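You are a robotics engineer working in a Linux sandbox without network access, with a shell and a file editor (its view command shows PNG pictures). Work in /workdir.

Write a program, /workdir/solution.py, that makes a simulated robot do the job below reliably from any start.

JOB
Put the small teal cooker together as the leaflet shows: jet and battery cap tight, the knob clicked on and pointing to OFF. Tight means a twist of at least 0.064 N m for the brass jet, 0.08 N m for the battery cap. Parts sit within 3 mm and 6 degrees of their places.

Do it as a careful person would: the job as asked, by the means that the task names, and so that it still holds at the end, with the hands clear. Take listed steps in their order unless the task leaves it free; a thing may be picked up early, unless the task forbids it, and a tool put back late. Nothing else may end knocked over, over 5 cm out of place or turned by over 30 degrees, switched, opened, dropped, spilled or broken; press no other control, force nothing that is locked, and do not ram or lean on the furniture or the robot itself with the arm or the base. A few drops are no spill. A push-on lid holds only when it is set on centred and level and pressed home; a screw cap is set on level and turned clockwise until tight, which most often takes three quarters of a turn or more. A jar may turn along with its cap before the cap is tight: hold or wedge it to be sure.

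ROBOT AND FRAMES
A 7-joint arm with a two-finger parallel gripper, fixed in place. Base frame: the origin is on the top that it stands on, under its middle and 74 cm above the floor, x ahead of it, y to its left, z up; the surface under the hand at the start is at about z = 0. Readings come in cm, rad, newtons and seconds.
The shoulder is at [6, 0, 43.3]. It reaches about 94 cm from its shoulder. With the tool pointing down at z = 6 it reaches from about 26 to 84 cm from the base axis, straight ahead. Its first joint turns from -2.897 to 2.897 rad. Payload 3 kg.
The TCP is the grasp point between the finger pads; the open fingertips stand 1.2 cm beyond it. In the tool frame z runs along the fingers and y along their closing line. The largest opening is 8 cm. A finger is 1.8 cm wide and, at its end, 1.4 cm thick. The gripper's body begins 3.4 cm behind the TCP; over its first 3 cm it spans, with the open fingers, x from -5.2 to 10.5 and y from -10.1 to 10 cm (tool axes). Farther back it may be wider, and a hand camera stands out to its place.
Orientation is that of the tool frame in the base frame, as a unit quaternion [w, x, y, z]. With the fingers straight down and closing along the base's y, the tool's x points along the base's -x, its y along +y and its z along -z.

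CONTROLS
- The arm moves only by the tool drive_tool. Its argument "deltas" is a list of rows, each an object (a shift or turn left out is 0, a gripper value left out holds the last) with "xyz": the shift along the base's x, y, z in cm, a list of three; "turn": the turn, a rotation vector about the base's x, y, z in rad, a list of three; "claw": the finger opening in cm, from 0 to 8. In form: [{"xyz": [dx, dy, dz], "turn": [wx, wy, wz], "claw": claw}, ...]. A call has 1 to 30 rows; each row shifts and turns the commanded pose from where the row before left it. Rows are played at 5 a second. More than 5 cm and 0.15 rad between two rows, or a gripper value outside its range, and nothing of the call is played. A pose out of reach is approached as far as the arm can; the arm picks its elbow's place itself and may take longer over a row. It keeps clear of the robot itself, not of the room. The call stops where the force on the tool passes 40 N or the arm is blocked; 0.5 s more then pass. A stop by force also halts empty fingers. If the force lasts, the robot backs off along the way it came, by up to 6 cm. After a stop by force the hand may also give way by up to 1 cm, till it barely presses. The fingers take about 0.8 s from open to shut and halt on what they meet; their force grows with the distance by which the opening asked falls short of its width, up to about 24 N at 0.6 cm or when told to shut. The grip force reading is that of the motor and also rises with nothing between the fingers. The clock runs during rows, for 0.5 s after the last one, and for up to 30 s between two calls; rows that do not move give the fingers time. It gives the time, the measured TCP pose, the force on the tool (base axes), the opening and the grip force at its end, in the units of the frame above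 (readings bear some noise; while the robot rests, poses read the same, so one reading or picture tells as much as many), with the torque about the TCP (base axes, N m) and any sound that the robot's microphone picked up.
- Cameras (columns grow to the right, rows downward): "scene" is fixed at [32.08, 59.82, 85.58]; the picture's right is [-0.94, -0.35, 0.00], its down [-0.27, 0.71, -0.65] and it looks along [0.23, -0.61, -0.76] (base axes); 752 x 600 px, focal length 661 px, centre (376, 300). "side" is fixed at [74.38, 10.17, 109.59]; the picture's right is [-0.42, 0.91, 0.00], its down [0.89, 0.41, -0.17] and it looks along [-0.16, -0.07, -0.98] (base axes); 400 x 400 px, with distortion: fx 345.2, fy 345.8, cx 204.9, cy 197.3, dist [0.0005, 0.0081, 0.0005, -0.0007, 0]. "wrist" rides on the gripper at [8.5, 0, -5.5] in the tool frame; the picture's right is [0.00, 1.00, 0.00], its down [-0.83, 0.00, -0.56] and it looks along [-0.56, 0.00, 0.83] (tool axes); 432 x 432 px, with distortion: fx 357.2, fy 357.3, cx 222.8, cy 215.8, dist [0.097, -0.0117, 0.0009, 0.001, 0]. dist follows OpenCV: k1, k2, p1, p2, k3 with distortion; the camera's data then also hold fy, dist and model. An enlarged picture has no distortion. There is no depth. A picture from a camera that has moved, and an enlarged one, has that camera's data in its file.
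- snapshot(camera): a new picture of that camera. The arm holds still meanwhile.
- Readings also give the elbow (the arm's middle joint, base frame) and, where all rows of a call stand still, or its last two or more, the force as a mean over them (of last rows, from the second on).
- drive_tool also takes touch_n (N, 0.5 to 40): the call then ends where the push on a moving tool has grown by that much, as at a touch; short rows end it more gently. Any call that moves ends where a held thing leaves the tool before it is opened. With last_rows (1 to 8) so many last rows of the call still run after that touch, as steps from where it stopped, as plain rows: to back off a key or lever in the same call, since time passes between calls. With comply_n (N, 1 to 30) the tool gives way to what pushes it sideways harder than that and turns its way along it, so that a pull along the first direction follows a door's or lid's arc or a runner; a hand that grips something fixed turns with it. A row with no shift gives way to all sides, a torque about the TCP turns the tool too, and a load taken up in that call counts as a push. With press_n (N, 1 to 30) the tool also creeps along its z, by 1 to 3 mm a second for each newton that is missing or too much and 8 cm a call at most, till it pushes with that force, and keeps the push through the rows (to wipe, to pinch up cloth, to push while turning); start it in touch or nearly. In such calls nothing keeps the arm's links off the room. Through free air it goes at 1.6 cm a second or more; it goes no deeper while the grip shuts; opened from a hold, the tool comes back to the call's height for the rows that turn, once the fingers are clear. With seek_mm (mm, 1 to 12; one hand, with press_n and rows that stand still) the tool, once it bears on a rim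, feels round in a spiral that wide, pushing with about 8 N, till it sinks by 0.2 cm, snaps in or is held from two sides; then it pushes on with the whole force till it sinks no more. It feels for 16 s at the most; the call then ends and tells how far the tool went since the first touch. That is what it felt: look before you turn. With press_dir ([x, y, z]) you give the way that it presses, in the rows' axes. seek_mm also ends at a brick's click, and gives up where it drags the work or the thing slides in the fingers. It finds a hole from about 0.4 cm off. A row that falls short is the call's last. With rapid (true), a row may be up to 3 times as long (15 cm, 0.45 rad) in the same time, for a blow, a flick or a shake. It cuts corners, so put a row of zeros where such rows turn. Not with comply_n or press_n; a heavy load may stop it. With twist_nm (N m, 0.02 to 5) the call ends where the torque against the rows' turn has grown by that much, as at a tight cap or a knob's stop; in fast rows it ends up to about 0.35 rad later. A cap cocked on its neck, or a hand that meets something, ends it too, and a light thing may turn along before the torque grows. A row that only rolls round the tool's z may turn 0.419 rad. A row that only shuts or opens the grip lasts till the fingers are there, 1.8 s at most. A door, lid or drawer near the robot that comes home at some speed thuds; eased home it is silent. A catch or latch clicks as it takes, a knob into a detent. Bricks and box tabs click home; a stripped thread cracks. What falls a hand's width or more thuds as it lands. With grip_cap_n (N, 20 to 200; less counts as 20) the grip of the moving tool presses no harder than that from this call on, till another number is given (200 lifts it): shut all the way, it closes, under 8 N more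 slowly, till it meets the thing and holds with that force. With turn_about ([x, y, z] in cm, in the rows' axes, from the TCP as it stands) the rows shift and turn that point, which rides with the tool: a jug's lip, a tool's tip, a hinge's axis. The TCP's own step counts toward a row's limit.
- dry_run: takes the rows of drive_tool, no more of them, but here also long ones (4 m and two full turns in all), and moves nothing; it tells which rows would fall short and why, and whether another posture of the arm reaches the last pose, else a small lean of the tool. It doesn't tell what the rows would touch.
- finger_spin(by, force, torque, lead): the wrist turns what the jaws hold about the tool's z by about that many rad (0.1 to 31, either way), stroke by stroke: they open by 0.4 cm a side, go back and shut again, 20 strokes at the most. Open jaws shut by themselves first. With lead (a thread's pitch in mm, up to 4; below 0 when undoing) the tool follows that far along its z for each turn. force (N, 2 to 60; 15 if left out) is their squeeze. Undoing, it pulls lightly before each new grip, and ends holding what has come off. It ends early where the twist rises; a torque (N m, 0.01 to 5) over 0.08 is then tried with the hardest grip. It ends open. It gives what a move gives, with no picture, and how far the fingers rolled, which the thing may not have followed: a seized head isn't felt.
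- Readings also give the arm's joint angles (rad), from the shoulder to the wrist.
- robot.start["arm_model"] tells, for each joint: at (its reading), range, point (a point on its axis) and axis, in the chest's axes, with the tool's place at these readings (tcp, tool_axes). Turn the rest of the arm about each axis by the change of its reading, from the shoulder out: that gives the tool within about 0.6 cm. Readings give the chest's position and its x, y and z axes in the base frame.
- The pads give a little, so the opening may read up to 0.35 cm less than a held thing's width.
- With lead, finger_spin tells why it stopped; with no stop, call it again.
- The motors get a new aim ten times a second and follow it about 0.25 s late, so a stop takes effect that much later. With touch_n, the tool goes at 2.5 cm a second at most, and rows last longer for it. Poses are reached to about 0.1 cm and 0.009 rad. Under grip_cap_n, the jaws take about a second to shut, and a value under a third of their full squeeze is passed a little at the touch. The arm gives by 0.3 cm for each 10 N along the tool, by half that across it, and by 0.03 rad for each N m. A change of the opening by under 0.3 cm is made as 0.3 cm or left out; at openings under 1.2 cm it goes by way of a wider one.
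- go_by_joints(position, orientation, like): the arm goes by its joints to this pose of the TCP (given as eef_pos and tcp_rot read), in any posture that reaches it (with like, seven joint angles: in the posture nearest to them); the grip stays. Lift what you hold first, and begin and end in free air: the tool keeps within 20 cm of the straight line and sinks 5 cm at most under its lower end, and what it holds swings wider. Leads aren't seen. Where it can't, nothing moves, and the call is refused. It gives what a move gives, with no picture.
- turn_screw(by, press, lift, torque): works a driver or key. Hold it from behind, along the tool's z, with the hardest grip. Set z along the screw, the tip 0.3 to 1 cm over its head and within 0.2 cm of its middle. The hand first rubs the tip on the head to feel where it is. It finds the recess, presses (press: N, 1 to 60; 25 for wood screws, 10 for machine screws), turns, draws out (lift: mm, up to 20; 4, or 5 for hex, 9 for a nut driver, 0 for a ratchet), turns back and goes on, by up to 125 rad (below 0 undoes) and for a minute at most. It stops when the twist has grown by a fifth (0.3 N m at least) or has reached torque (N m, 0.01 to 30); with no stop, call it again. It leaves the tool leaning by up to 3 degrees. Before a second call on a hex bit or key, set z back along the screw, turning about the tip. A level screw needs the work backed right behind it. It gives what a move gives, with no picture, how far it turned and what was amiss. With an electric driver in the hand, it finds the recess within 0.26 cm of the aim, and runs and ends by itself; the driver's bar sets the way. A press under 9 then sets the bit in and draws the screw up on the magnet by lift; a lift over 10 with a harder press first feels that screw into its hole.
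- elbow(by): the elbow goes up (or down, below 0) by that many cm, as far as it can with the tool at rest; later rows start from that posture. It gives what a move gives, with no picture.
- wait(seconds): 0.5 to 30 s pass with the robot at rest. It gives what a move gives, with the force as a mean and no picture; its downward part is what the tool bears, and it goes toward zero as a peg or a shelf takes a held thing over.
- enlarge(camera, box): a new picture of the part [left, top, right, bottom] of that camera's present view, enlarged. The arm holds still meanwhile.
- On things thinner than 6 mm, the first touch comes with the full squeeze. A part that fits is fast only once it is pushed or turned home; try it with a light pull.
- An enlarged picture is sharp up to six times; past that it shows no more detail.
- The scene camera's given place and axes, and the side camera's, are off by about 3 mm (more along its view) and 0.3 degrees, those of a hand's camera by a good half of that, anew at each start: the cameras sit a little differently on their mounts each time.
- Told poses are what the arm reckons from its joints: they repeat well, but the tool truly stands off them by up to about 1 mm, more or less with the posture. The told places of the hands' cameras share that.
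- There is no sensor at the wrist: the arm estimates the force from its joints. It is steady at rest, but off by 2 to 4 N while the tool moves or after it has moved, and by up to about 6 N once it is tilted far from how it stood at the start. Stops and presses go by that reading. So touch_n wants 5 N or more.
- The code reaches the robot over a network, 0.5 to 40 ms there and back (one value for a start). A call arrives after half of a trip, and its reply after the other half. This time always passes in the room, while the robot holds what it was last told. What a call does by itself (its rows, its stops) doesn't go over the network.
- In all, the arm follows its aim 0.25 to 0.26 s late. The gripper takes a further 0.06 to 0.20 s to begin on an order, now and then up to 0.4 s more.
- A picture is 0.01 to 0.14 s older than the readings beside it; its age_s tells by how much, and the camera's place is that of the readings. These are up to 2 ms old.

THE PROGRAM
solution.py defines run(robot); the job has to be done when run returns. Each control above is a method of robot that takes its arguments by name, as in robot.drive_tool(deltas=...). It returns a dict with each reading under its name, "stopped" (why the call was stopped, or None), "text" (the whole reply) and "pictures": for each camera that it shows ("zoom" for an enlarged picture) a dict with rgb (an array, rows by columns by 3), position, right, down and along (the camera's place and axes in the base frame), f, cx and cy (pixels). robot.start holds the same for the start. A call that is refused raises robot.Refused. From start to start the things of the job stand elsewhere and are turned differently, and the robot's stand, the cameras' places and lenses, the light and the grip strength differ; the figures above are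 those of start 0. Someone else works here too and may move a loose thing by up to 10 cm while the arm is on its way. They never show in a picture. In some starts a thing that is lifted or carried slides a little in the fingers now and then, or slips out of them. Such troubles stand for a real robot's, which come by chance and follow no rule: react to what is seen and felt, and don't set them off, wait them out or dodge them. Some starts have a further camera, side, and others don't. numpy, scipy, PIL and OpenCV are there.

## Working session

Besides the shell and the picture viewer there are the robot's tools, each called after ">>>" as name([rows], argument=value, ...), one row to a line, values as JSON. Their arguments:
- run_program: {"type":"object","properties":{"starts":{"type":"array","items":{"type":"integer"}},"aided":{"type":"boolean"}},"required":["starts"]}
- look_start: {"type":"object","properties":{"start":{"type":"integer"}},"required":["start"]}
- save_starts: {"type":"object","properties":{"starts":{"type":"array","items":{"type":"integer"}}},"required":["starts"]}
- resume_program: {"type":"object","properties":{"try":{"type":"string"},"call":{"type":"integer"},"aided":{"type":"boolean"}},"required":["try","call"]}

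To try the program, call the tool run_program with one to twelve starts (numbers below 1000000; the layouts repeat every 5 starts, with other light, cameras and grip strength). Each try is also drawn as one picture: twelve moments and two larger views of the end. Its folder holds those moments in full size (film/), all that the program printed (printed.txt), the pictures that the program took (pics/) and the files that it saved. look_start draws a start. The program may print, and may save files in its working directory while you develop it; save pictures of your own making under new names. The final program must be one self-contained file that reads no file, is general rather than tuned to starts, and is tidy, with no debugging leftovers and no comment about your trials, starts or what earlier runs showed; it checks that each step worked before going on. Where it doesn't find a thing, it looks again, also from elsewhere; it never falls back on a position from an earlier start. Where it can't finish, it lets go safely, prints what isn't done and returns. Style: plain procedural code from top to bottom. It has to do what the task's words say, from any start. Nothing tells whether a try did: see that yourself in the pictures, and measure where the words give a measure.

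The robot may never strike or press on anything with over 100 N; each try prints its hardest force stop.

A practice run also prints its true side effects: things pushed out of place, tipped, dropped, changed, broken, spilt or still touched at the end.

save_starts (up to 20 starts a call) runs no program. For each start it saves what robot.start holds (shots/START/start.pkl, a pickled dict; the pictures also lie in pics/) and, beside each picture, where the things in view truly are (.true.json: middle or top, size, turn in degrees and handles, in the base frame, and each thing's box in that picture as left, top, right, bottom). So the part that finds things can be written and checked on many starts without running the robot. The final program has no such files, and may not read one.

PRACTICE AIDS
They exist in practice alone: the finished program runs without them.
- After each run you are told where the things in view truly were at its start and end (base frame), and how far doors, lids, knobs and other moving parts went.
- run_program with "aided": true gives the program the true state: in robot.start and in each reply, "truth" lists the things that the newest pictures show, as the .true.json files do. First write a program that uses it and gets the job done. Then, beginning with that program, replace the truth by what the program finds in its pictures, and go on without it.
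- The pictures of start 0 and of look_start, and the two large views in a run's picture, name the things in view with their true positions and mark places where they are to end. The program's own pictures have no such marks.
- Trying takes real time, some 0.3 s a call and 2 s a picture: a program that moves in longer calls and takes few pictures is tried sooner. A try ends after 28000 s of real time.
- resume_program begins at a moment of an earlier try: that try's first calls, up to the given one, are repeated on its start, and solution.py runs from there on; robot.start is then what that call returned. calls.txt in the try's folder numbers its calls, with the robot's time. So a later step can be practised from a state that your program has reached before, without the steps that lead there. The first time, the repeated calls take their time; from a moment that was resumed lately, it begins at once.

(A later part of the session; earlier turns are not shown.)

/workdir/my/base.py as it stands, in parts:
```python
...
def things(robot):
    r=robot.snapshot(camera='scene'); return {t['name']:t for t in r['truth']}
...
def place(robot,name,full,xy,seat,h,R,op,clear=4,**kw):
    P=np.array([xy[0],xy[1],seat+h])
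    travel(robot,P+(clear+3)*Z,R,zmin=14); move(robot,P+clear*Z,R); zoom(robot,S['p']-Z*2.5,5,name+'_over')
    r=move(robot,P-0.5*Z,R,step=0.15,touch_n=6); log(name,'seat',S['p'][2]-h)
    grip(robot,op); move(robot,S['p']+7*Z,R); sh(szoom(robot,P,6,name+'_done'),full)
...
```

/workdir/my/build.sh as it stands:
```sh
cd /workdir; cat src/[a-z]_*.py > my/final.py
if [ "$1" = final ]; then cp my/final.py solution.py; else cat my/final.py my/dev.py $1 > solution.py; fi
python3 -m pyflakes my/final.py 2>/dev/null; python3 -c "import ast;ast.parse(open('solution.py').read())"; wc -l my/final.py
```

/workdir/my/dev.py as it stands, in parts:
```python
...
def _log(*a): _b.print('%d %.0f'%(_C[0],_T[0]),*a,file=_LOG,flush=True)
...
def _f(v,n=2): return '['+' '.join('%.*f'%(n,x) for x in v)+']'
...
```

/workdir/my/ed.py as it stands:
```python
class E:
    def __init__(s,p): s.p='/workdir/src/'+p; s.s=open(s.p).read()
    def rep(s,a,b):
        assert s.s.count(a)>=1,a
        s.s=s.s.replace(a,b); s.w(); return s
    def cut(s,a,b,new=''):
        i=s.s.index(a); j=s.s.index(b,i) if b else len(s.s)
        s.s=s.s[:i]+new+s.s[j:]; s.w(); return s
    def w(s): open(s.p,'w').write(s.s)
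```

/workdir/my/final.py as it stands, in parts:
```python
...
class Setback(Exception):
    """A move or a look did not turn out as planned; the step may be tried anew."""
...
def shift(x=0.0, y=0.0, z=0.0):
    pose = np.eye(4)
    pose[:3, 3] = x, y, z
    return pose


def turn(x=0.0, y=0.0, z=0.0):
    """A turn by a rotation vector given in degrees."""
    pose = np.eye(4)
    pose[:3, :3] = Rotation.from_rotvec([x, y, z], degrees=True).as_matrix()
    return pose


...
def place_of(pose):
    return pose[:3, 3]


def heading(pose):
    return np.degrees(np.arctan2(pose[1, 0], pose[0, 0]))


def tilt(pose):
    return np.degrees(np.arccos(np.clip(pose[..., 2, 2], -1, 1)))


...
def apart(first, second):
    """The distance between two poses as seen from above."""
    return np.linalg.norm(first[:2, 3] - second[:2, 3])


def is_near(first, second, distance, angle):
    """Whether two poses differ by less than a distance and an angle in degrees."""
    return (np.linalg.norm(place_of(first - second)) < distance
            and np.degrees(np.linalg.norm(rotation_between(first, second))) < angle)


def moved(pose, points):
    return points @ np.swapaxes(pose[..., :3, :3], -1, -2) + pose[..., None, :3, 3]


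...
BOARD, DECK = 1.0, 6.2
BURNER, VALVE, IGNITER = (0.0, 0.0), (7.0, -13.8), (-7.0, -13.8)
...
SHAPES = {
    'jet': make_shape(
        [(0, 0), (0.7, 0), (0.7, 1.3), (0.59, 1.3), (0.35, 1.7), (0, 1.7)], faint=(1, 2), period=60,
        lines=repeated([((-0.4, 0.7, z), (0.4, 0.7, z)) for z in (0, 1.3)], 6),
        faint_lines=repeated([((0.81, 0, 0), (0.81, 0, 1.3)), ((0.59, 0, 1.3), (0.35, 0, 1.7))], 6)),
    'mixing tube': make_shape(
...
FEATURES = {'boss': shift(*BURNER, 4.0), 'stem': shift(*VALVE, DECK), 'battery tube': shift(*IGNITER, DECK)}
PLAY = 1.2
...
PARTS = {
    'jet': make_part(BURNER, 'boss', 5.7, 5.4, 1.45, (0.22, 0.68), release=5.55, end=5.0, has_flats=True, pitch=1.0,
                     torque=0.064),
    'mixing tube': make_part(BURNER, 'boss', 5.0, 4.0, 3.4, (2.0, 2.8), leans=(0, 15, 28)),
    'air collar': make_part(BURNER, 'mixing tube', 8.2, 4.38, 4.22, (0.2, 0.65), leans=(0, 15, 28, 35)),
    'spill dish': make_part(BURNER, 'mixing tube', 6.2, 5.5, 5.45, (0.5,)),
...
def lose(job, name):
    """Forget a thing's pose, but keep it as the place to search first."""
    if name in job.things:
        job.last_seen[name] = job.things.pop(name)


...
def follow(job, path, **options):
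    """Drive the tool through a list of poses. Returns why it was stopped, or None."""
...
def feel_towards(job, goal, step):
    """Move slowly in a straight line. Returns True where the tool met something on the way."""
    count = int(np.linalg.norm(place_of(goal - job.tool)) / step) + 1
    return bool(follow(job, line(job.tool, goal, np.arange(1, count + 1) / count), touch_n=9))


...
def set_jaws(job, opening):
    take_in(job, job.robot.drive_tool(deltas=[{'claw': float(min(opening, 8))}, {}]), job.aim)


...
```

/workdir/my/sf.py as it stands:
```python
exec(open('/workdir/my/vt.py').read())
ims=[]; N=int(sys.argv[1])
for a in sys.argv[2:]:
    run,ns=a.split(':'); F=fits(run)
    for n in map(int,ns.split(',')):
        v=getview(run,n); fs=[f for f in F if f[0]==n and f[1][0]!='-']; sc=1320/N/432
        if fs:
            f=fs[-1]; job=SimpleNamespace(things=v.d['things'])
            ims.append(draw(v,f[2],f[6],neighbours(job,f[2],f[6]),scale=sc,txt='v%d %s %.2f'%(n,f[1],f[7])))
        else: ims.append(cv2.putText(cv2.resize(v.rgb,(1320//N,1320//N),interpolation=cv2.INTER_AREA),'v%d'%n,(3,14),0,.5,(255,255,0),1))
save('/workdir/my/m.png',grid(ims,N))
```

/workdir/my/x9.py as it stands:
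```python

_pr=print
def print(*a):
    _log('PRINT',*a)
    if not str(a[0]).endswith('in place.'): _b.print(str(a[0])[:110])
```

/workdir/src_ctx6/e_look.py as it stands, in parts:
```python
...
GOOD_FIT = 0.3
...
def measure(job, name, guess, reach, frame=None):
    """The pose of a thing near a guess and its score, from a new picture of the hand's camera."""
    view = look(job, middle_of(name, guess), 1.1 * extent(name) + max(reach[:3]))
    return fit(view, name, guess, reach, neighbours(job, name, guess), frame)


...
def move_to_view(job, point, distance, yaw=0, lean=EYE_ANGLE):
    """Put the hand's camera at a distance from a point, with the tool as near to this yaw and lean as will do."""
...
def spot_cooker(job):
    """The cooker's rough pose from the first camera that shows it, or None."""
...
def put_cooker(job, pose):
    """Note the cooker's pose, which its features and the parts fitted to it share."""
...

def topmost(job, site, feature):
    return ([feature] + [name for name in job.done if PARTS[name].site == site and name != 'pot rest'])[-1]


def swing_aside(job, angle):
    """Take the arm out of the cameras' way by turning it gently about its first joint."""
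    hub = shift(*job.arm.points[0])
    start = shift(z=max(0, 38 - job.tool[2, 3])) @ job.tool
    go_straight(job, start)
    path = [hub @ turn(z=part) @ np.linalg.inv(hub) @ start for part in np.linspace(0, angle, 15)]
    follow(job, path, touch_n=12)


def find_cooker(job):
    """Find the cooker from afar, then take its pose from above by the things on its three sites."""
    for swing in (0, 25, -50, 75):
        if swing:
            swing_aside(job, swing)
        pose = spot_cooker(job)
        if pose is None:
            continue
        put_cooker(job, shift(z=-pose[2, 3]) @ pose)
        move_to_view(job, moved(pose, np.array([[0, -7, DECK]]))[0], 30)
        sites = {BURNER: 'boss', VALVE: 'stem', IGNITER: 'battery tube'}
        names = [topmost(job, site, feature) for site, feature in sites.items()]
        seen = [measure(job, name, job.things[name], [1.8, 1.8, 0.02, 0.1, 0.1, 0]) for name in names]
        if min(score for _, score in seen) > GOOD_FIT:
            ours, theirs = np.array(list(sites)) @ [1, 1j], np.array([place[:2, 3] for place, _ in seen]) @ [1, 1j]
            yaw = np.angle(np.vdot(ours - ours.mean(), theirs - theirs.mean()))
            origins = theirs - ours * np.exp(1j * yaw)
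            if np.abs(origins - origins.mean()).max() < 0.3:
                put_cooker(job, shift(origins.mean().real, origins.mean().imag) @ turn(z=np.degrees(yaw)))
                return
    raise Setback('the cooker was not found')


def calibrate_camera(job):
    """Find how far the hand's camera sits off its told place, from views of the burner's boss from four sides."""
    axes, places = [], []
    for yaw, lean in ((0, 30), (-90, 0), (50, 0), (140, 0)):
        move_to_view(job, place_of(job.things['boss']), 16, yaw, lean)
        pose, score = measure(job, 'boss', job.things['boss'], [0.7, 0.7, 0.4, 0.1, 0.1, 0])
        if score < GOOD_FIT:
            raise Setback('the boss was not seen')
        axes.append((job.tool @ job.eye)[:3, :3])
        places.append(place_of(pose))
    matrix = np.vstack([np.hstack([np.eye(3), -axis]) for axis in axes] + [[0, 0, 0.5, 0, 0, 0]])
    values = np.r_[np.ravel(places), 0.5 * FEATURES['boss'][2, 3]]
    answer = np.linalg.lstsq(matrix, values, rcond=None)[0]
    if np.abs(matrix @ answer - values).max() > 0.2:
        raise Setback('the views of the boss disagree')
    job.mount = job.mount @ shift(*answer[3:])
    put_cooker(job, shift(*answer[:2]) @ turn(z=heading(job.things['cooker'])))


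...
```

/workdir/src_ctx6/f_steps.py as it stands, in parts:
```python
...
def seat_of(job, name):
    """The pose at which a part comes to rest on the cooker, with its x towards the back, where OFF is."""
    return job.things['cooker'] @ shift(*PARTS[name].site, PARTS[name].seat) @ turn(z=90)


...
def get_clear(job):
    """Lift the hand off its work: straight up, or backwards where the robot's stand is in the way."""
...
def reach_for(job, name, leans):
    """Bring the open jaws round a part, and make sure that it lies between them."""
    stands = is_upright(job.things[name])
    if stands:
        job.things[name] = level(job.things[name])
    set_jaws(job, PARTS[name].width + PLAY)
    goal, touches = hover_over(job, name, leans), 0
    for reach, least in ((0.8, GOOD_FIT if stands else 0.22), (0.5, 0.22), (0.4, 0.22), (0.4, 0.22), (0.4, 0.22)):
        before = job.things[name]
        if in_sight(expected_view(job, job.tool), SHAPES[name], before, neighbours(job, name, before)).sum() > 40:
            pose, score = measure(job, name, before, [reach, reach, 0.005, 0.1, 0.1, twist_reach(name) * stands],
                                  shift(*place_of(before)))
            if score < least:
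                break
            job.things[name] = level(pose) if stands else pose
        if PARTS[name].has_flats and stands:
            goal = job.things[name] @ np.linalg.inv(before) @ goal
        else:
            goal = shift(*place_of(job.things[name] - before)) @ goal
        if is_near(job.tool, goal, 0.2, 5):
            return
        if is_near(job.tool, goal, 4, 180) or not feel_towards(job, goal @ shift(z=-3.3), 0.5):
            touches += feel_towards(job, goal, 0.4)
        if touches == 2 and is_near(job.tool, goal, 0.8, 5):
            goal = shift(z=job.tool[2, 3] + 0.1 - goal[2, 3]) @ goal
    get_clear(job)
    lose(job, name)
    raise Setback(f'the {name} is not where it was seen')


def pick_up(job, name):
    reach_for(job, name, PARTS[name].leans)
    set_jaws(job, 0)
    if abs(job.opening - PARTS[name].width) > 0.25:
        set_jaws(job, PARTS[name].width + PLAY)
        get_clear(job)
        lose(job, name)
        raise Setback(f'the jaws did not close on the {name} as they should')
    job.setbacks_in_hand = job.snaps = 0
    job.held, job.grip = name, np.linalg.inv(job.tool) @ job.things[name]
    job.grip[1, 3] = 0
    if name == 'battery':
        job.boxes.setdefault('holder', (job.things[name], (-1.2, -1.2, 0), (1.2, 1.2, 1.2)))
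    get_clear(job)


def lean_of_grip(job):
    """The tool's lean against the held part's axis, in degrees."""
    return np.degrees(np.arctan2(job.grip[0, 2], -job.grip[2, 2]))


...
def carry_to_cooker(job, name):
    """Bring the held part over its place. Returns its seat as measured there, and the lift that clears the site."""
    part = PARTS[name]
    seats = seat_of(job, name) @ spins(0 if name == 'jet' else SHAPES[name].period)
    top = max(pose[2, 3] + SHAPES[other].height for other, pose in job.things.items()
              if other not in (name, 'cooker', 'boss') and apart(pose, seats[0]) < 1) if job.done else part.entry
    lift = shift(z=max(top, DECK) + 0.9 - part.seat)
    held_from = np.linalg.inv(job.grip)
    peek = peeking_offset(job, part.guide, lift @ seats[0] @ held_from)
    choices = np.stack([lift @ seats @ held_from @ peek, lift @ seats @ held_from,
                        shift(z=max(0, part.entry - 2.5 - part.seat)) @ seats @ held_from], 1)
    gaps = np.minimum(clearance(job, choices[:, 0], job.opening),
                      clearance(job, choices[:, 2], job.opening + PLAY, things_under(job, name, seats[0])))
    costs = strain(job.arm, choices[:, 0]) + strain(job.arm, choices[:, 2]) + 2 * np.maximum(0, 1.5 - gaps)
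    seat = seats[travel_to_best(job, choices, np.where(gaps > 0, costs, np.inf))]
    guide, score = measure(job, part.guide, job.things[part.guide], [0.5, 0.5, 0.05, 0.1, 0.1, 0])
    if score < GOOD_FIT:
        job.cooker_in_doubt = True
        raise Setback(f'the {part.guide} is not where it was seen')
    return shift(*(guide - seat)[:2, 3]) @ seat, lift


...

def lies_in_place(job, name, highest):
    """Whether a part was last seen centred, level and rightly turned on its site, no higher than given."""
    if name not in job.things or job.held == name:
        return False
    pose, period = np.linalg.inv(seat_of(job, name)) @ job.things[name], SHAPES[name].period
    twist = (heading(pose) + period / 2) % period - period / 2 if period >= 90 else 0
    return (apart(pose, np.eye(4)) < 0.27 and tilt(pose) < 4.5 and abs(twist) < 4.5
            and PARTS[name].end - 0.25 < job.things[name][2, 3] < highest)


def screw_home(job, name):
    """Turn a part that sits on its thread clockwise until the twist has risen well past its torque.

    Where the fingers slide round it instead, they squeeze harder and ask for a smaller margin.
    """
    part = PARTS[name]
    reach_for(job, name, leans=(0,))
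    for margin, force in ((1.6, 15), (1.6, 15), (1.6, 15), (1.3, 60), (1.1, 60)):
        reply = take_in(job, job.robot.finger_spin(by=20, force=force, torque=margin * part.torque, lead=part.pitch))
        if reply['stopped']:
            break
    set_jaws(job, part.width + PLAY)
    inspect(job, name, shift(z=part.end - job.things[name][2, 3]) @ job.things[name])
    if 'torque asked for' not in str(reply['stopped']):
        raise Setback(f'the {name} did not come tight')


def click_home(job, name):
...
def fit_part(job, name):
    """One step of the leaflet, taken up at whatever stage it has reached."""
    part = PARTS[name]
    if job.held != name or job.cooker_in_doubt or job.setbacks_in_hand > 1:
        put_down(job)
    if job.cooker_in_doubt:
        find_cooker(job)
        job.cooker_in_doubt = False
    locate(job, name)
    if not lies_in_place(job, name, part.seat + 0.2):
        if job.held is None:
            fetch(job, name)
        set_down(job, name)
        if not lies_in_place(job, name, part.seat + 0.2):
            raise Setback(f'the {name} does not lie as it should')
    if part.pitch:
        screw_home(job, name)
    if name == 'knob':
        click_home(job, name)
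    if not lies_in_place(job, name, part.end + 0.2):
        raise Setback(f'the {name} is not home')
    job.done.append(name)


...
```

```bash
cd /workdir/my; cat > e.py <<'E'
from ed import E
f=E('f_steps.py')
f.cut('def pick_up(job, name):','def lean_of_grip','''def comes_loose(job):
    """Whether what the jaws hold follows a short pull. Where it doesn't, the hand goes back."""
    start, push = job.aim, job.push
    follow(job, [shift(z=0.3) @ start, shift(z=0.6) @ start])
    is_loose = push - job.push < 11
    if not is_loose:
        follow(job, [start])
    return is_loose


def pick_up(job, name):
    reach_for(job, name, PARTS[name].leans)
    set_jaws(job, 0)
    grip = np.linalg.inv(job.tool) @ job.things[name]
    if abs(job.opening - PARTS[name].width) > 0.25 or not comes_loose(job):
        set_jaws(job, PARTS[name].width + PLAY)
        get_clear(job)
        lose(job, name)
        raise Setback(f'the jaws did not take up the {name} as they should')
    if name == 'battery':
        job.boxes.setdefault('holder', (job.things[name], (-1.2, -1.2, 0), (1.2, 1.2, 1.2)))
    job.setbacks_in_hand = job.snaps = 0
    job.held, job.grip = name, shift(y=-grip[1, 3]) @ grip
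    job.things[name] = job.tool @ job.grip
    get_clear(job)


''')
f.rep('''    """Bring the open jaws round a part, and make sure that it lies between them."""''','''    """Bring the open jaws round a part, and make sure that it lies between them. Returns the pose for its grip."""''')
f.rep('''        if is_near(job.tool, goal, 0.2, 5):
            return
''','''        if is_near(job.tool, goal, 0.2, 5):
            return goal
''')
f.rep('''    return shift(*(guide - seat)[:2, 3]) @ seat, lift
''','''    correction = shift(*(guide - seat)[:2, 3])
    put_cooker(job, correction @ job.things['cooker'])
    return correction @ seat, lift
''')
f.cut('def lies_in_place','def screw_home','''def is_fast(job, name):
    """Whether a part was last seen screwed down on its thread or snapped onto its stem."""
    part, pose = PARTS[name], job.things[name]
    is_caught = pose[2, 3] < (part.seat + part.end) / 2 if part.pitch else name == 'knob' and job.snaps > 0
    return is_caught and job.held != name and is_near(pose, shift(*place_of(seat_of(job, name) - pose)) @ pose, 1, 1)


def lies_in_place(job, name, highest):
    """Whether a part was last seen centred, level and rightly turned on its site, no higher than given."""
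    if name not in job.things or job.held == name:
        return False
    pose, period = np.linalg.inv(seat_of(job, name)) @ job.things[name], SHAPES[name].period
    twist = (heading(pose) + period / 2) % period - period / 2 if period >= 90 else 0
    return ((apart(pose, np.eye(4)) < 0.27 or is_fast(job, name)) and tilt(pose) < 4.5 and abs(twist) < 4.5
            and PARTS[name].end - 0.25 < job.things[name][2, 3] < highest)


''')
f.rep("is_near(pose, shift(*place_of(seat_of(job, name) - pose)) @ pose, 1, 1)","apart(pose, seat_of(job, name)) < 0.8")
f.rep('''    Where the fingers slide round it instead, they squeeze harder and ask for a smaller margin.
    """
    part = PARTS[name]
    reach_for(job, name, leans=(0,))
''','''    Where the fingers slide round it instead, they squeeze harder and ask for a smaller margin. The cooker stands
    loose, so it is measured anew where the part has moved aside.
    """
    part = PARTS[name]
    feel_towards(job, reach_for(job, name, leans=(0,)), 0.13)
''')
f.rep('''    if 'torque asked for' not in str(reply['stopped']):
        raise Setback(f'the {name} did not come tight')
''','''    if 'torque asked for' not in str(reply['stopped']):
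        raise Setback(f'the {name} did not come tight')
    job.cooker_in_doubt = apart(job.things[name], seat_of(job, name)) > 0.2
''')
f.rep('''    if not lies_in_place(job, name, part.seat + 0.2):
        if job.held is None:''','''    if not is_fast(job, name) and not lies_in_place(job, name, part.seat + 0.2):
        if job.held is None:''')
e=E('e_look.py')
e.cut('def find_cooker(job):','def calibrate_camera','''def survey_cooker(job):
    """Take the cooker's pose from above, by the things on its three sites. Returns whether they were seen."""
    move_to_view(job, moved(job.things['cooker'], np.array([[0, -7, DECK]]))[0], 30)
    sites = {BURNER: 'boss', VALVE: 'stem', IGNITER: 'battery tube'}
    names = [topmost(job, site, feature) for site, feature in sites.items()]
    seen = [measure(job, name, job.things[name], [1.8, 1.8, 0.02, 0.1, 0.1, 0]) for name in names]
    ours, theirs = np.array(list(sites)) @ [1, 1j], np.array([place[:2, 3] for place, _ in seen]) @ [1, 1j]
    yaw = np.angle(np.vdot(ours - ours.mean(), theirs - theirs.mean()))
    origins = theirs - ours * np.exp(1j * yaw)
    if min(score for _, score in seen) < GOOD_FIT or np.abs(origins - origins.mean()).max() > 0.3:
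        return False
    put_cooker(job, shift(origins.mean().real, origins.mean().imag) @ turn(z=np.degrees(yaw)))
    return True


def find_cooker(job):
    """Find the cooker where it was last seen, else from afar."""
    if 'cooker' in job.things and survey_cooker(job):
        return
    for swing in (0, 25, -50, 75):
        if swing:
            swing_aside(job, swing)
        pose = spot_cooker(job)
        if pose is not None:
            put_cooker(job, shift(z=-pose[2, 3]) @ pose)
            if survey_cooker(job):
                return
    raise Setback('the cooker was not found')


''')
E
python3 e.py; cd ..; grep -n "def put_cooker" -A9 src/e_look.py; grep -n "fit_part" runs/041_start41/log.txt runs/041_start42/log.txt | grep -E "cap|dial" | head
```

```text
127:def put_cooker(job, pose):
128-    """Note the cooker's pose, which its features and the parts fitted to it share."""
129-    change = pose @ np.linalg.inv(job.things.get('cooker', pose))
130-    job.things.update({name: change @ job.things[name] for name in job.done})
131-    job.things.update({name: pose @ place for name, place in FEATURES.items()}, cooker=pose)
132-    job.boxes['cooker'] = (pose, (-12.5, -17.5, 0), (12.5, 11.5, DECK))
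133-    job.boxes.setdefault('leaflet', (pose @ shift(y=13) @ turn(x=-36), (-26, 0, 0), (26, 14, 33)))
134-    job.boxes.setdefault('wall', (pose, (-99, 40, 0), (99, 99, 99)))
135-
136-
runs/041_start41/log.txt:352:249 396 > fit_part battery cap
runs/041_start41/log.txt:399:289 524 > fit_part battery cap
runs/041_start41/log.txt:417:300 538 > fit_part battery cap
runs/041_start41/log.txt:422:303 543 > fit_part battery cap
runs/041_start41/log.txt:427:306 546 > fit_part battery cap
runs/041_start41/log.txt:432:309 550 > fit_part battery cap
runs/041_start42/log.txt:335:238 398 > fit_part battery cap
runs/041_start42/log.txt:383:277 526 > fit_part dial ring
runs/041_start42/log.txt:416:304 564 > fit_part dial ring
runs/041_start42/log.txt:448:330 593 > fit_part dial ring
```

```bash
cd /workdir/my; cat > e.py <<'E'
from ed import E
e=E('e_look.py')
e.cut('def topmost(job','def swing_aside','''def topmost(job, feature):
    """The last part that has been put on a feature of the cooker and hides it, else the feature itself."""
    return ([feature] + [name for name in PARTS if name in job.things and name not in ('pot rest', job.held)
                         and apart(job.things[name], job.things[feature]) < 0.8])[-1]


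''')
e.cut("    sites = {BURNER: 'boss'","    yaw = np.angle(np.vdot",'''    names = [topmost(job, feature) for feature in FEATURES]
    seen = [measure(job, name, job.things[name], [1.8, 1.8, 0.02, 0.1, 0.1, 0]) for name in names]
    ours = np.array([place[:2, 3] for place in FEATURES.values()]) @ [1, 1j]
    theirs = np.array([place[:2, 3] for place, _ in seen]) @ [1, 1j]
''')
E
python3 e.py; cd ..; cat > /tmp/x.py <<'E'
_sh=screw_home
def screw_home(job,name):
    _sh(job,name); _log('DOUBT',job.cooker_in_doubt); job.cooker_in_doubt=True
_fc=find_cooker
def find_cooker(job):
    _fc(job); _log('COOKER',_f(place_of(job.things['cooker'])),heading(job.things['cooker']))
E
python3 my/rs.py 041_start41:249,041_start42:238 "battery cap,dial ring,knob,pot rest" /tmp/x.py
```

```text
1532 my/final.py
```

>>> resume_program(try="041_start41", call=249, aided=true)

```text
start 41: the program ran to its end; ended at 635 s after 131 calls; force stops 0; side effects: none; picture: runs/042_start41/film.png
truly, at the start (base frame, cm): small teal cooker middle [28.3, -40.1, 4.2], turned 87.0 degrees; mixing tube middle [33.9, -20.9, 3.1], turned 90.0 degrees; copper air collar middle [33.7, -12.7, 1.7], turned 90.0 degrees; spill dish middle [21.1, -16.0, 1.8], turned 90.0 degrees; burner cup middle [32.6, -3.6, 2.1], turned 90.0 degrees; brass flame ring middle [41.5, -17.0, 1.9], turned 90.0 degrees; black burner disc middle [41.3, -7.6, 1.7], turned 90.0 degrees; black pot rest middle [23.2, -68.2, 4.3], turned 90.0 degrees; spark battery middle [17.0, -3.2, 3.5], turned 90.0 degrees; chrome dial ring middle [39.8, -76.3, 1.5], turned 90.0 degrees; brass jet middle [39.6, -59.3, 1.9], turned 90.0 degrees; battery cap middle [23.8, -3.1, 2.4], turned 90.0 degrees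; pointer knob middle [39.7, -67.6, 2.3], turned 90.0 degrees; cooker parts board middle [29.1, -11.9, 1.1], turned 90.0 degrees; cooker leaflet middle [-1.7, -40.5, 13.3], turned 84.0 degrees
truly, at the end (base frame, cm): small teal cooker middle [28.3, -40.1, 4.2], turned 87.0 degrees; mixing tube middle [26.5, -40.0, 6.1], turned 86.0 degrees; copper air collar middle [26.5, -40.0, 5.1], turned 47.0 degrees; spill dish middle [26.5, -40.0, 6.3], turned 97.0 degrees; burner cup middle [26.5, -40.0, 8.3], turned 38.0 degrees; brass flame ring middle [26.4, -40.0, 9.6], turned 72.0 degrees; black burner disc middle [26.4, -40.1, 10.5], turned 37.0 degrees; black pot rest middle [26.6, -40.0, 9.5], turned -93.0 degrees; spark battery middle [39.9, -47.7, 6.5], turned 109.0 degrees; chrome dial ring middle [40.6, -33.7, 6.7], turned -42.0 degrees; brass jet middle [26.5, -40.0, 5.9], turned 147.0 degrees; battery cap middle [39.9, -47.7, 8.0], turned 60.0 degrees; pointer knob middle [40.6, -33.7, 8.5], turned 87.0 degrees; cooker parts board middle [28.7, -68.2, 0.5], turned 90.0 degrees; cooker leaflet middle [-1.7, -40.5, 13.3], turned 84.0 degrees
battery cap
dial ring
knob
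pot rest
```

```bash
cd /workdir; grep -E "DOUBT|COOKER|survey|finger_spin|FINAL|PRINT|inspect" runs/042_start41/log.txt | sed -E 's/J \[[^]]*\]//' | cut -c1-200; awk '/> screw_home battery cap/{f=1} f{print; n++} n>10{exit}' runs/042_start41/log.txt | sed -E 's/J \[[^]]*\]//'| cut -c1-200
```

```text
24 426 FIT v6 inspect |battery cap| s 0.62 [39.95 -47.69 7.18] yaw -32.8 tilt 0.3 d [0.01 -0.03 0.01] t 0.2 TRUE err [0.05 0.01 -0.02] tilt 0 yaw 57.0
33 497 . finger_spin 0  [39.89 -47.65 8.70] F [-0.1 1.6 -0.9] op 4.45  fingers rolled: 18.151 strokes: 7 
34 518 . finger_spin 0  [39.90 -47.65 8.69] F [-1.3 0.7 -0.5] op 4.44  fingers rolled: 0.384 strokes: 2 STOP the twist at the wrist rose to the torque asked for
39 522 FIT v9 inspect |battery cap| s 0.63 [39.98 -47.69 6.58] yaw -32.8 tilt 0.3 d [-0.03 0.05 -0.02] t 0.2 TRUE err [0.08 0.01 -0.02] tilt 0 yaw 60.0
39 522 DOUBT False
39 522 PRINT battery cap done
42 524 FIT v10 survey_cooker |burner disc| s 0.85 [26.37 -39.99 9.85] yaw -52.8 tilt 0.5 d [-0.07 -0.06 -0.00] t 0.2 TRUE err [-0.03 0.11 0.05] tilt 0 yaw 37.0
43 524 FIT v11 survey_cooker |stem| s 0.74 [40.61 -33.58 6.20] yaw 87.2 tilt 0.0 d [0.09 0.03 -0.00] t 0.2 
44 524 FIT v12 survey_cooker |battery cap| s 0.61 [39.92 -47.58 6.58] yaw -32.8 tilt 0.3 d [-0.11 0.06 -0.00] t 0.1 TRUE err [0.02 0.12 -0.02] tilt 0 yaw 60.0
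44 524 COOKER [26.44 -39.97 0.00] 87.40306727676482
67 557 FIT v18 inspect |dial ring| s 0.69 [40.69 -33.76 6.20] yaw -132.6 tilt 0.2 d [0.00 0.10 0.00] t 0.2 TRUE err [0.09 -0.06 0.00] tilt 0 yaw -42.0
67 557 PRINT dial ring done
90 584 FIT v24 inspect |knob| s 0.67 [40.63 -33.59 7.28] yaw 177.2 tilt 0.2 d [0.00 -0.06 -0.02] t 0.4 TRUE err [0.03 0.11 -0.02] tilt 0 yaw 87.0
107 600 FIT v25 inspect |knob| s 0.71 [40.65 -33.62 7.14] yaw 177.2 tilt 0.1 d [-0.04 0.02 -0.16] t 0.3 TRUE err [0.05 0.08 -0.06] tilt 0 yaw 87.0
107 600 PRINT knob done
131 635 FIT v31 inspect |pot rest| s 0.63 [26.64 -39.60 6.27] yaw 177.4 tilt 0.9 d [-0.11 -0.11 0.07] t 1.1 TRUE err [0.04 0.40 0.07] tilt 0 yaw -93.0
131 635 PRINT pot rest done
131 635 FINAL yaw 87.0 jet(0.0,0.0,z5.9,t0,y147) tube(0.0,0.0,z6.1,t0,y86) coll(0.0,0.0,z5.1,t0,y47) dish(0.0,0.0,z6.3,t0,y97) cup(0.0,0.0,z8.3,t0,y38) ring(-0.1,0.0,z9.6,t0,y72) disc(-0.1,-0.1,z10.5,
24 426 > screw_home battery cap
25 427 . drive_tool 2  [39.66 -47.25 16.25] F [-0.1 -0.2 0.1] op 4.05   
25 427 > hover_over battery cap
27 428 . drive_tool 3  [40.00 -47.69 14.69] F [-0.5 -0.3 2.7] op 4.05   
27 428 GRIP battery cap yaw 128 lean 0
28 428 FIT v7 reach_for |battery cap| s 0.64 [39.94 -47.70 7.19] yaw -32.8 tilt 0.0 d [0.01 -0.02 0.00] t 0.2 TRUE err [0.04 0.00 -0.01] tilt 0 yaw 57.0
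29 430 . drive_tool 5 touch [39.89 -47.67 12.46] F [0.0 0.7 0.6] op 4.05   
30 432 . drive_tool 9 touch [39.95 -47.70 9.19] F [-1.4 0.1 0.9] op 4.05   
31 432 FIT v8 reach_for |battery cap| s 0.53 [39.97 -47.75 7.19] yaw -32.8 tilt 0.0 d [0.05 -0.03 0.00] t 0.2 TRUE err [0.07 -0.05 -0.01] tilt 0 yaw 57.0
32 433 . drive_tool 1 touch [40.00 -47.68 9.23] F [-1.3 -0.7 1.1] op 4.05   
33 497 . finger_spin 0  [39.89 -47.65 8.70] F [-0.1 1.6 -0.9] op 4.45  fingers rolled: 18.151 strokes: 7 
```

```bash
cd /workdir; awk '/> set_down pot rest/{f=1} f{print}' runs/042_start41/log.txt | sed -E 's/J \[[^]]*\]//'| cut -c1-200; grep -h "carry_to_cooker |spill dish\|inspect |pot rest" runs/041*/log.txt | sed -E 's/.*FIT v[0-9]+ //; s/yaw.*TRUE/TRUE/' | cut -c1-110
```

```text
117 614 > set_down pot rest
119 622 . drive_tool 30  [26.20 -46.91 19.04] F [-0.9 -2.6 -2.5] op 0.59   
120 622 . drive_tool 1  [26.31 -46.89 18.30] F [-0.2 0.9 -2.0] op 0.59   
121 622 FIT v28 carry_to_cooker |spill dish| s 0.55 [26.52 -39.71 5.48] yaw 7.4 tilt 0.9 d [0.07 0.24 0.01] t 0.3 TRUE err [0.02 0.29 -0.02] tilt 0 yaw 97.0
122 622 FIT v29 measure_grip |pot rest| s 0.62 [26.53 -41.62 12.12] yaw 177.3 tilt 0.2 d [0.00 0.06 0.15] t 0.2 TRUE err [0.03 0.18 0.12] tilt 0 yaw -93.0
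122 622 HELD pot rest err [0.03 0.24 -0.03] true tilt 0 est tilt 0.3 change [0.00 0.00 -0.00]
123 624 . drive_tool 3  [26.28 -45.03 18.31] F [-0.5 0.3 -1.9] op 0.59   
124 628 . drive_tool 16 touch [26.30 -45.08 13.57] F [-1.9 0.9 -1.9] op 0.59   
125 630 . drive_tool 12 touch [26.27 -45.09 12.53] F [-1.1 0.9 -2.3] op 0.59   STOP stopped in row 12: the force on the tool changed by as much as was ask
126 630 FIT v30 measure_grip |pot rest| s 0.58 [26.53 -39.79 6.32] yaw 177.3 tilt 0.4 d [-0.05 0.03 0.12] t 0.2 TRUE err [-0.07 0.11 0.12] tilt 0 yaw -93.0
126 630 held pot rest err [-0.07 0.13 -0.01] true tilt 0 est tilt 0.4 change [-0.05 -0.00 0.00]
127 632 . drive_tool 2  [26.27 -45.09 12.54] F [-0.9 0.5 -0.6] op 1.79   
128 633 . drive_tool 3  [26.26 -45.12 15.73] F [0.8 1.3 0.1] op 1.79   
130 635 . drive_tool 6  [26.11 -49.08 30.37] F [-1.1 1.0 0.3] op 1.79   
131 635 FIT v31 inspect |pot rest| s 0.63 [26.64 -39.60 6.27] yaw 177.4 tilt 0.9 d [-0.11 -0.11 0.07] t 1.1 TRUE err [0.04 0.40 0.07] tilt 0 yaw -93.0
131 635 PRINT pot rest done
131 635 FINAL yaw 87.0 jet(0.0,0.0,z5.9,t0,y147) tube(0.0,0.0,z6.1,t0,y86) coll(0.0,0.0,z5.1,t0,y47) dish(0.0,0.0,z6.3,t0,y97) cup(0.0,0.0,z8.3,t0,y38) ring(-0.1,0.0,z9.6,t0,y72) disc(-0.1,-0.1,z10.5,
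131 635 END real 357 cpu 14
carry_to_cooker |spill dish| s 0.54 [48.53 -9.63 5.47] TRUE err [-0.07 0.07 -0.03] tilt 0 yaw 143.0
inspect |pot rest| s 0.61 [48.73 -9.77 6.14] TRUE err [0.03 0.03 -0.06] tilt 0 yaw -44.0
carry_to_cooker |spill dish| s 0.47 [26.41 -39.96 5.54] TRUE err [-0.09 0.04 0.04] tilt 0 yaw 98.0
inspect |pot rest| s 0.56 [26.49 -39.82 6.21] TRUE err [-0.01 0.08 0.01] tilt 0 yaw -93.0
carry_to_cooker |spill dish| s 0.55 [47.81 -9.19 5.51] TRUE err [0.01 0.01 0.01] tilt 0 yaw 142.0
inspect |pot rest| s 0.59 [47.86 -9.06 6.21] TRUE err [-0.04 0.04 0.01] tilt 0 yaw -44.0
carry_to_cooker |spill dish| s 0.59 [48.64 -7.62 5.49] TRUE err [0.04 -0.02 -0.01] tilt 0 yaw 73.0
inspect |pot rest| s 0.62 [48.70 -7.58 6.15] TRUE err [0.00 0.02 -0.05] tilt 0 yaw -40.0
carry_to_cooker |spill dish| s 0.55 [26.91 -39.03 5.52] TRUE err [0.01 -0.03 0.02] tilt 0 yaw 99.0
inspect |pot rest| s 0.54 [26.77 -39.13 6.20] TRUE err [-0.03 0.07 -0.00] tilt 0 yaw -91.0
carry_to_cooker |spill dish| s 0.52 [48.61 -9.60 5.51] TRUE err [0.01 0.00 0.01] tilt 0 yaw 144.0
inspect |pot rest| s 0.57 [48.61 -9.55 6.23] TRUE err [0.01 0.05 0.03] tilt 0 yaw -44.0
carry_to_cooker |spill dish| s 0.57 [47.84 -9.00 5.51] TRUE err [0.04 0.00 0.01] tilt 0 yaw 145.0
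inspect |pot rest| s 0.59 [47.78 -8.99 6.22] TRUE err [-0.02 0.01 0.02] tilt 0 yaw -44.0
carry_to_cooker |spill dish| s 0.58 [48.44 -7.64 5.47] TRUE err [-0.06 -0.04 -0.03] tilt 0 yaw 74.0
inspect |pot rest| s 0.61 [48.39 -7.62 6.19] TRUE err [-0.11 -0.02 -0.01] tilt 0 yaw -40.0
carry_to_cooker |spill dish| s 0.45 [26.73 -38.87 5.45] TRUE err [0.03 0.13 -0.05] tilt 0 yaw 100.0
inspect |pot rest| s 0.60 [26.62 -38.73 6.19] TRUE err [-0.08 0.17 -0.01] tilt 0 yaw -91.0
carry_to_cooker |spill dish| s 0.55 [48.58 -9.55 5.49] TRUE err [-0.02 0.05 -0.01] tilt 0 yaw 141.0
inspect |pot rest| s 0.64 [48.58 -9.50 6.18] TRUE err [-0.02 0.10 -0.02] tilt 0 yaw -44.0
carry_to_cooker |spill dish| s 0.54 [26.36 -40.01 5.55] TRUE err [-0.04 -0.01 0.05] tilt 0 yaw 98.0
inspect |pot rest| s 0.60 [26.40 -39.99 6.15] TRUE err [-0.00 0.01 -0.05] tilt 0 yaw -93.0
```

```bash
cd /workdir; grep -h "TRUE err" runs/041_start41/log.txt | grep -E "inspect|carry" | sed -E 's/.*FIT v[0-9]+ //; s/yaw [-0-9.]+ //; s/ d .*TRUE/ TRUE/' | cut -c1-110; grep MOUNT runs/041_start41/log.txt;  awk '/> fit_part pot rest/{f=1} f{print}' runs/042_start41/log.txt | grep -E "drive_tool|FIT" | cut -c1-170; python3 my/sf.py 2 042_start41:28,31
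```

```text
inspect |jet| s 0.46 [26.48 -39.95 5.52] tilt 0.1 TRUE err [-0.02 0.05 0.12] tilt 0 yaw 148.0
inspect |jet| s 0.57 [26.47 -39.95 5.11] tilt 0.1 TRUE err [-0.03 0.05 0.11] tilt 0 yaw 147.0
inspect |mixing tube| s 0.66 [26.47 -39.94 3.98] tilt 0.1 TRUE err [0.07 0.06 -0.02] tilt 0 yaw 86.0
carry_to_cooker |mixing tube| s 0.64 [26.48 -39.91 3.99] tilt 0.1 TRUE err [0.08 0.09 -0.01] tilt 0 yaw 86.0
inspect |air collar| s 0.69 [26.51 -39.95 4.44] tilt 0.3 TRUE err [0.01 0.05 0.04] tilt 0 yaw 47.0
carry_to_cooker |mixing tube| s 0.59 [26.50 -39.91 4.00] tilt 0.1 TRUE err [0.00 -0.01 0.00] tilt 0 yaw 86.0
inspect |spill dish| s 0.51 [26.38 -39.82 5.59] tilt 0.9 TRUE err [-0.12 0.18 0.09] tilt 0 yaw 97.0
carry_to_cooker |mixing tube| s 0.74 [26.50 -39.90 4.00] tilt 0.1 TRUE err [-0.00 -0.00 -0.00] tilt 0 yaw 86.0
inspect |burner cup| s 0.71 [26.54 -39.96 7.18] tilt 0.2 TRUE err [0.04 0.04 -0.02] tilt 0 yaw 38.0
carry_to_cooker |burner cup| s 0.55 [26.54 -39.95 7.22] tilt 0.2 TRUE err [0.04 0.05 0.02] tilt 0 yaw 38.0
inspect |flame ring| s 0.70 [26.49 -39.93 8.68] tilt 0.2 TRUE err [0.09 -0.03 -0.02] tilt 0 yaw 71.0
carry_to_cooker |flame ring| s 0.70 [26.47 -39.89 8.70] tilt 0.2 TRUE err [0.07 0.01 0.00] tilt 0 yaw 71.0
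inspect |burner disc| s 0.79 [26.48 -40.14 9.61] tilt 0.5 TRUE err [0.08 -0.04 -0.19] tilt 0 yaw 37.0
inspect |battery| s 0.57 [39.80 -47.58 4.12] tilt 1.3 TRUE err [-0.10 0.12 0.12] tilt 0 yaw 109.0
inspect |battery cap| s 0.62 [39.96 -47.64 7.18] tilt 0.4 TRUE err [0.06 -0.04 -0.02] tilt 0 yaw 58.0
inspect |battery cap| s 0.62 [40.14 -47.43 6.59] tilt 0.3 TRUE err [0.04 -0.03 -0.01] tilt 0 yaw 62.0
inspect |battery cap| s 0.58 [40.14 -47.31 6.61] tilt 0.1 TRUE err [0.04 0.09 0.01] tilt 0 yaw 62.0
19 19 MOUNT [0.009 0.121 -0.190] [26.46 -39.96 0.00] 87.20
108 602 . drive_tool 2  [39.57 -33.51 17.16] F [-0.5 1.7 -0.2] op 1.85 J [-0.72 0.31 -0.06 2.47 0.05 0.37 -0.77]  
110 606 . drive_tool 15  [23.15 -63.00 12.82] F [0.2 0.5 -0.1] op 1.85 J [-0.98 0.81 -0.35 1.75 0.43 0.66 -0.01]  
111 606 FIT v26 reach_for |pot rest| s 0.66 [23.22 -68.26 1.02] yaw 0.4 tilt 0.0 d [0.00 -0.04 -0.00] t 0.3 TRUE err [0.02 -0.06 0.02] tilt 0 yaw 90.0
112 608 . drive_tool 5 touch [23.22 -63.09 10.60] F [-0.6 1.2 1.5] op 1.85 J [-0.99 0.86 -0.33 1.73 0.44 0.63 -0.01]  
113 610 . drive_tool 9 touch [23.24 -63.03 7.42] F [-1.6 -0.9 -0.3] op 1.85 J [-1.00 0.93 -0.31 1.70 0.45 0.59 -0.01]  
114 610 FIT v27 reach_for |pot rest| s 0.64 [23.22 -68.31 1.02] yaw 0.3 tilt 0.0 d [0.01 -0.05 0.00] t 0.2 TRUE err [0.02 -0.11 0.02] tilt 0 yaw 90.0
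115 611 . drive_tool 2  [23.22 -63.00 7.37] F [-1.1 0.8 2.9] op 0.59 J [-1.00 0.93 -0.31 1.70 0.46 0.58 -0.02]  
116 612 . drive_tool 2  [23.26 -63.05 7.88] F [-1.1 1.4 -3.3] op 0.59 J [-1.00 0.92 -0.31 1.70 0.45 0.60 -0.01]  
117 614 . drive_tool 4  [23.27 -63.00 11.96] F [-0.6 1.0 -2.5] op 0.59 J [-0.98 0.83 -0.35 1.74 0.43 0.65 0.00]  
119 622 . drive_tool 30  [26.20 -46.91 19.04] F [-0.9 -2.6 -2.5] op 0.59 J [-1.34 0.33 0.16 2.36 -0.11 0.46 -2.60]  
120 622 . drive_tool 1  [26.31 -46.89 18.30] F [-0.2 0.9 -2.0] op 0.59 J [-1.33 0.35 0.15 2.35 -0.12 0.45 -2.60]  
121 622 FIT v28 carry_to_cooker |spill dish| s 0.55 [26.52 -39.71 5.48] yaw 7.4 tilt 0.9 d [0.07 0.24 0.01] t 0.3 TRUE err [0.02 0.29 -0.02] tilt 0 yaw 97.0
122 622 FIT v29 measure_grip |pot rest| s 0.62 [26.53 -41.62 12.12] yaw 177.3 tilt 0.2 d [0.00 0.06 0.15] t 0.2 TRUE err [0.03 0.18 0.12] tilt 0 yaw -93.0
123 624 . drive_tool 3  [26.28 -45.03 18.31] F [-0.5 0.3 -1.9] op 0.59 J [-1.32 0.32 0.16 2.41 -0.12 0.43 -2.59]  
124 628 . drive_tool 16 touch [26.30 -45.08 13.57] F [-1.9 0.9 -1.9] op 0.59 J [-1.29 0.45 0.12 2.38 -0.17 0.32 -2.55]  
125 630 . drive_tool 12 touch [26.27 -45.09 12.53] F [-1.1 0.9 -2.3] op 0.59 J [-1.28 0.48 0.11 2.37 -0.17 0.30 -2.55]  STOP stopped in row 12: the force on the tool chan
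126 630 FIT v30 measure_grip |pot rest| s 0.58 [26.53 -39.79 6.32] yaw 177.3 tilt 0.4 d [-0.05 0.03 0.12] t 0.2 TRUE err [-0.07 0.11 0.12] tilt 0 yaw -93.0
127 632 . drive_tool 2  [26.27 -45.09 12.54] F [-0.9 0.5 -0.6] op 1.79 J [-1.28 0.48 0.11 2.37 -0.17 0.30 -2.55]  
128 633 . drive_tool 3  [26.26 -45.12 15.73] F [0.8 1.3 0.1] op 1.79 J [-1.31 0.39 0.14 2.40 -0.15 0.37 -2.57]  
130 635 . drive_tool 6  [26.11 -49.08 30.37] F [-1.1 1.0 0.3] op 1.79 J [-1.36 0.12 0.17 2.28 -0.03 0.74 -2.69]  
131 635 FIT v31 inspect |pot rest| s 0.63 [26.64 -39.60 6.27] yaw 177.4 tilt 0.9 d [-0.11 -0.11 0.07] t 1.1 TRUE err [0.04 0.40 0.07] tilt 0 yaw -93.0
```

View /workdir/my/m.png

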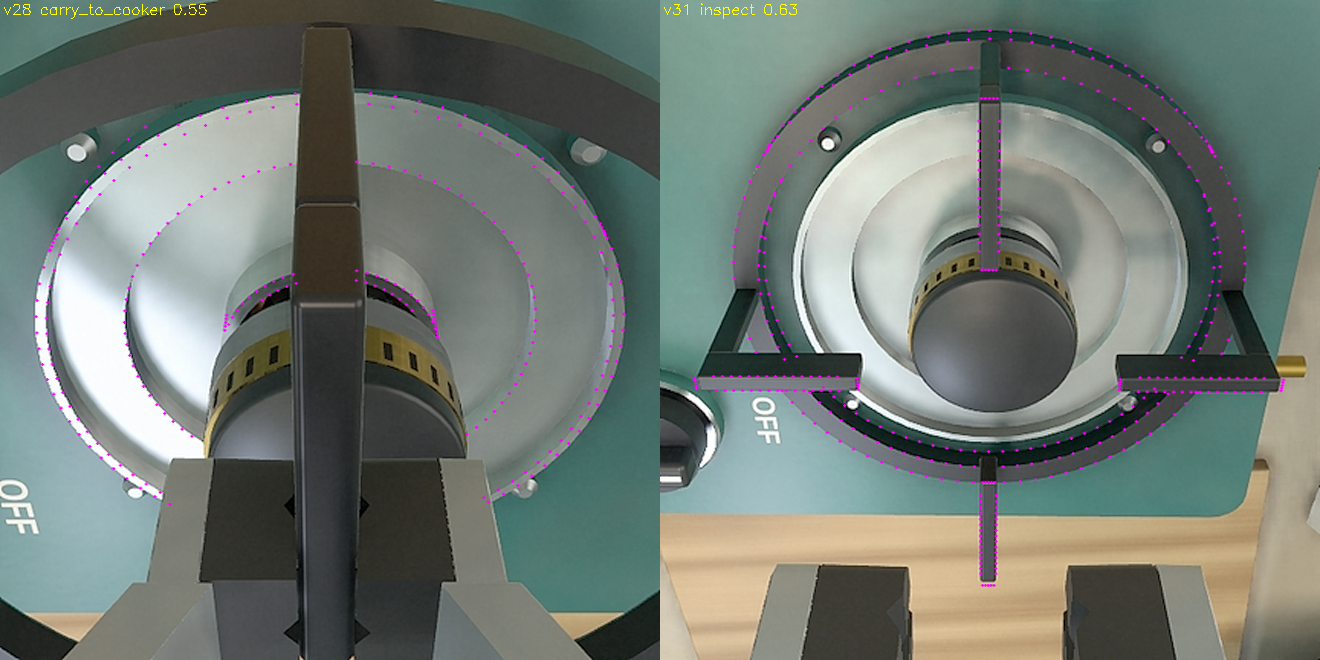

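```bash
cd /workdir/my; cat > e.py <<'E'
from ed import E
f=E('f_steps.py')
f.rep('''    return ((apart(pose, np.eye(4)) < 0.27 or is_fast(job, name)) and tilt(pose) < 4.5 and abs(twist) < 4.5
            and PARTS[name].end - 0.25 < job.things[name][2, 3] < highest)''','''    is_centred = apart(pose, np.eye(4)) < 0.25 + 0.02 * SHAPES[name].radius or is_fast(job, name)
    is_down = PARTS[name].end - 0.25 < job.things[name][2, 3] < highest
    return is_centred and is_down and tilt(pose) < 4.5 and abs(twist) < 4.5''')
E
python3 e.py; cd ..; sh my/build.sh my/x9.py
```

```text
1533 my/final.py
```

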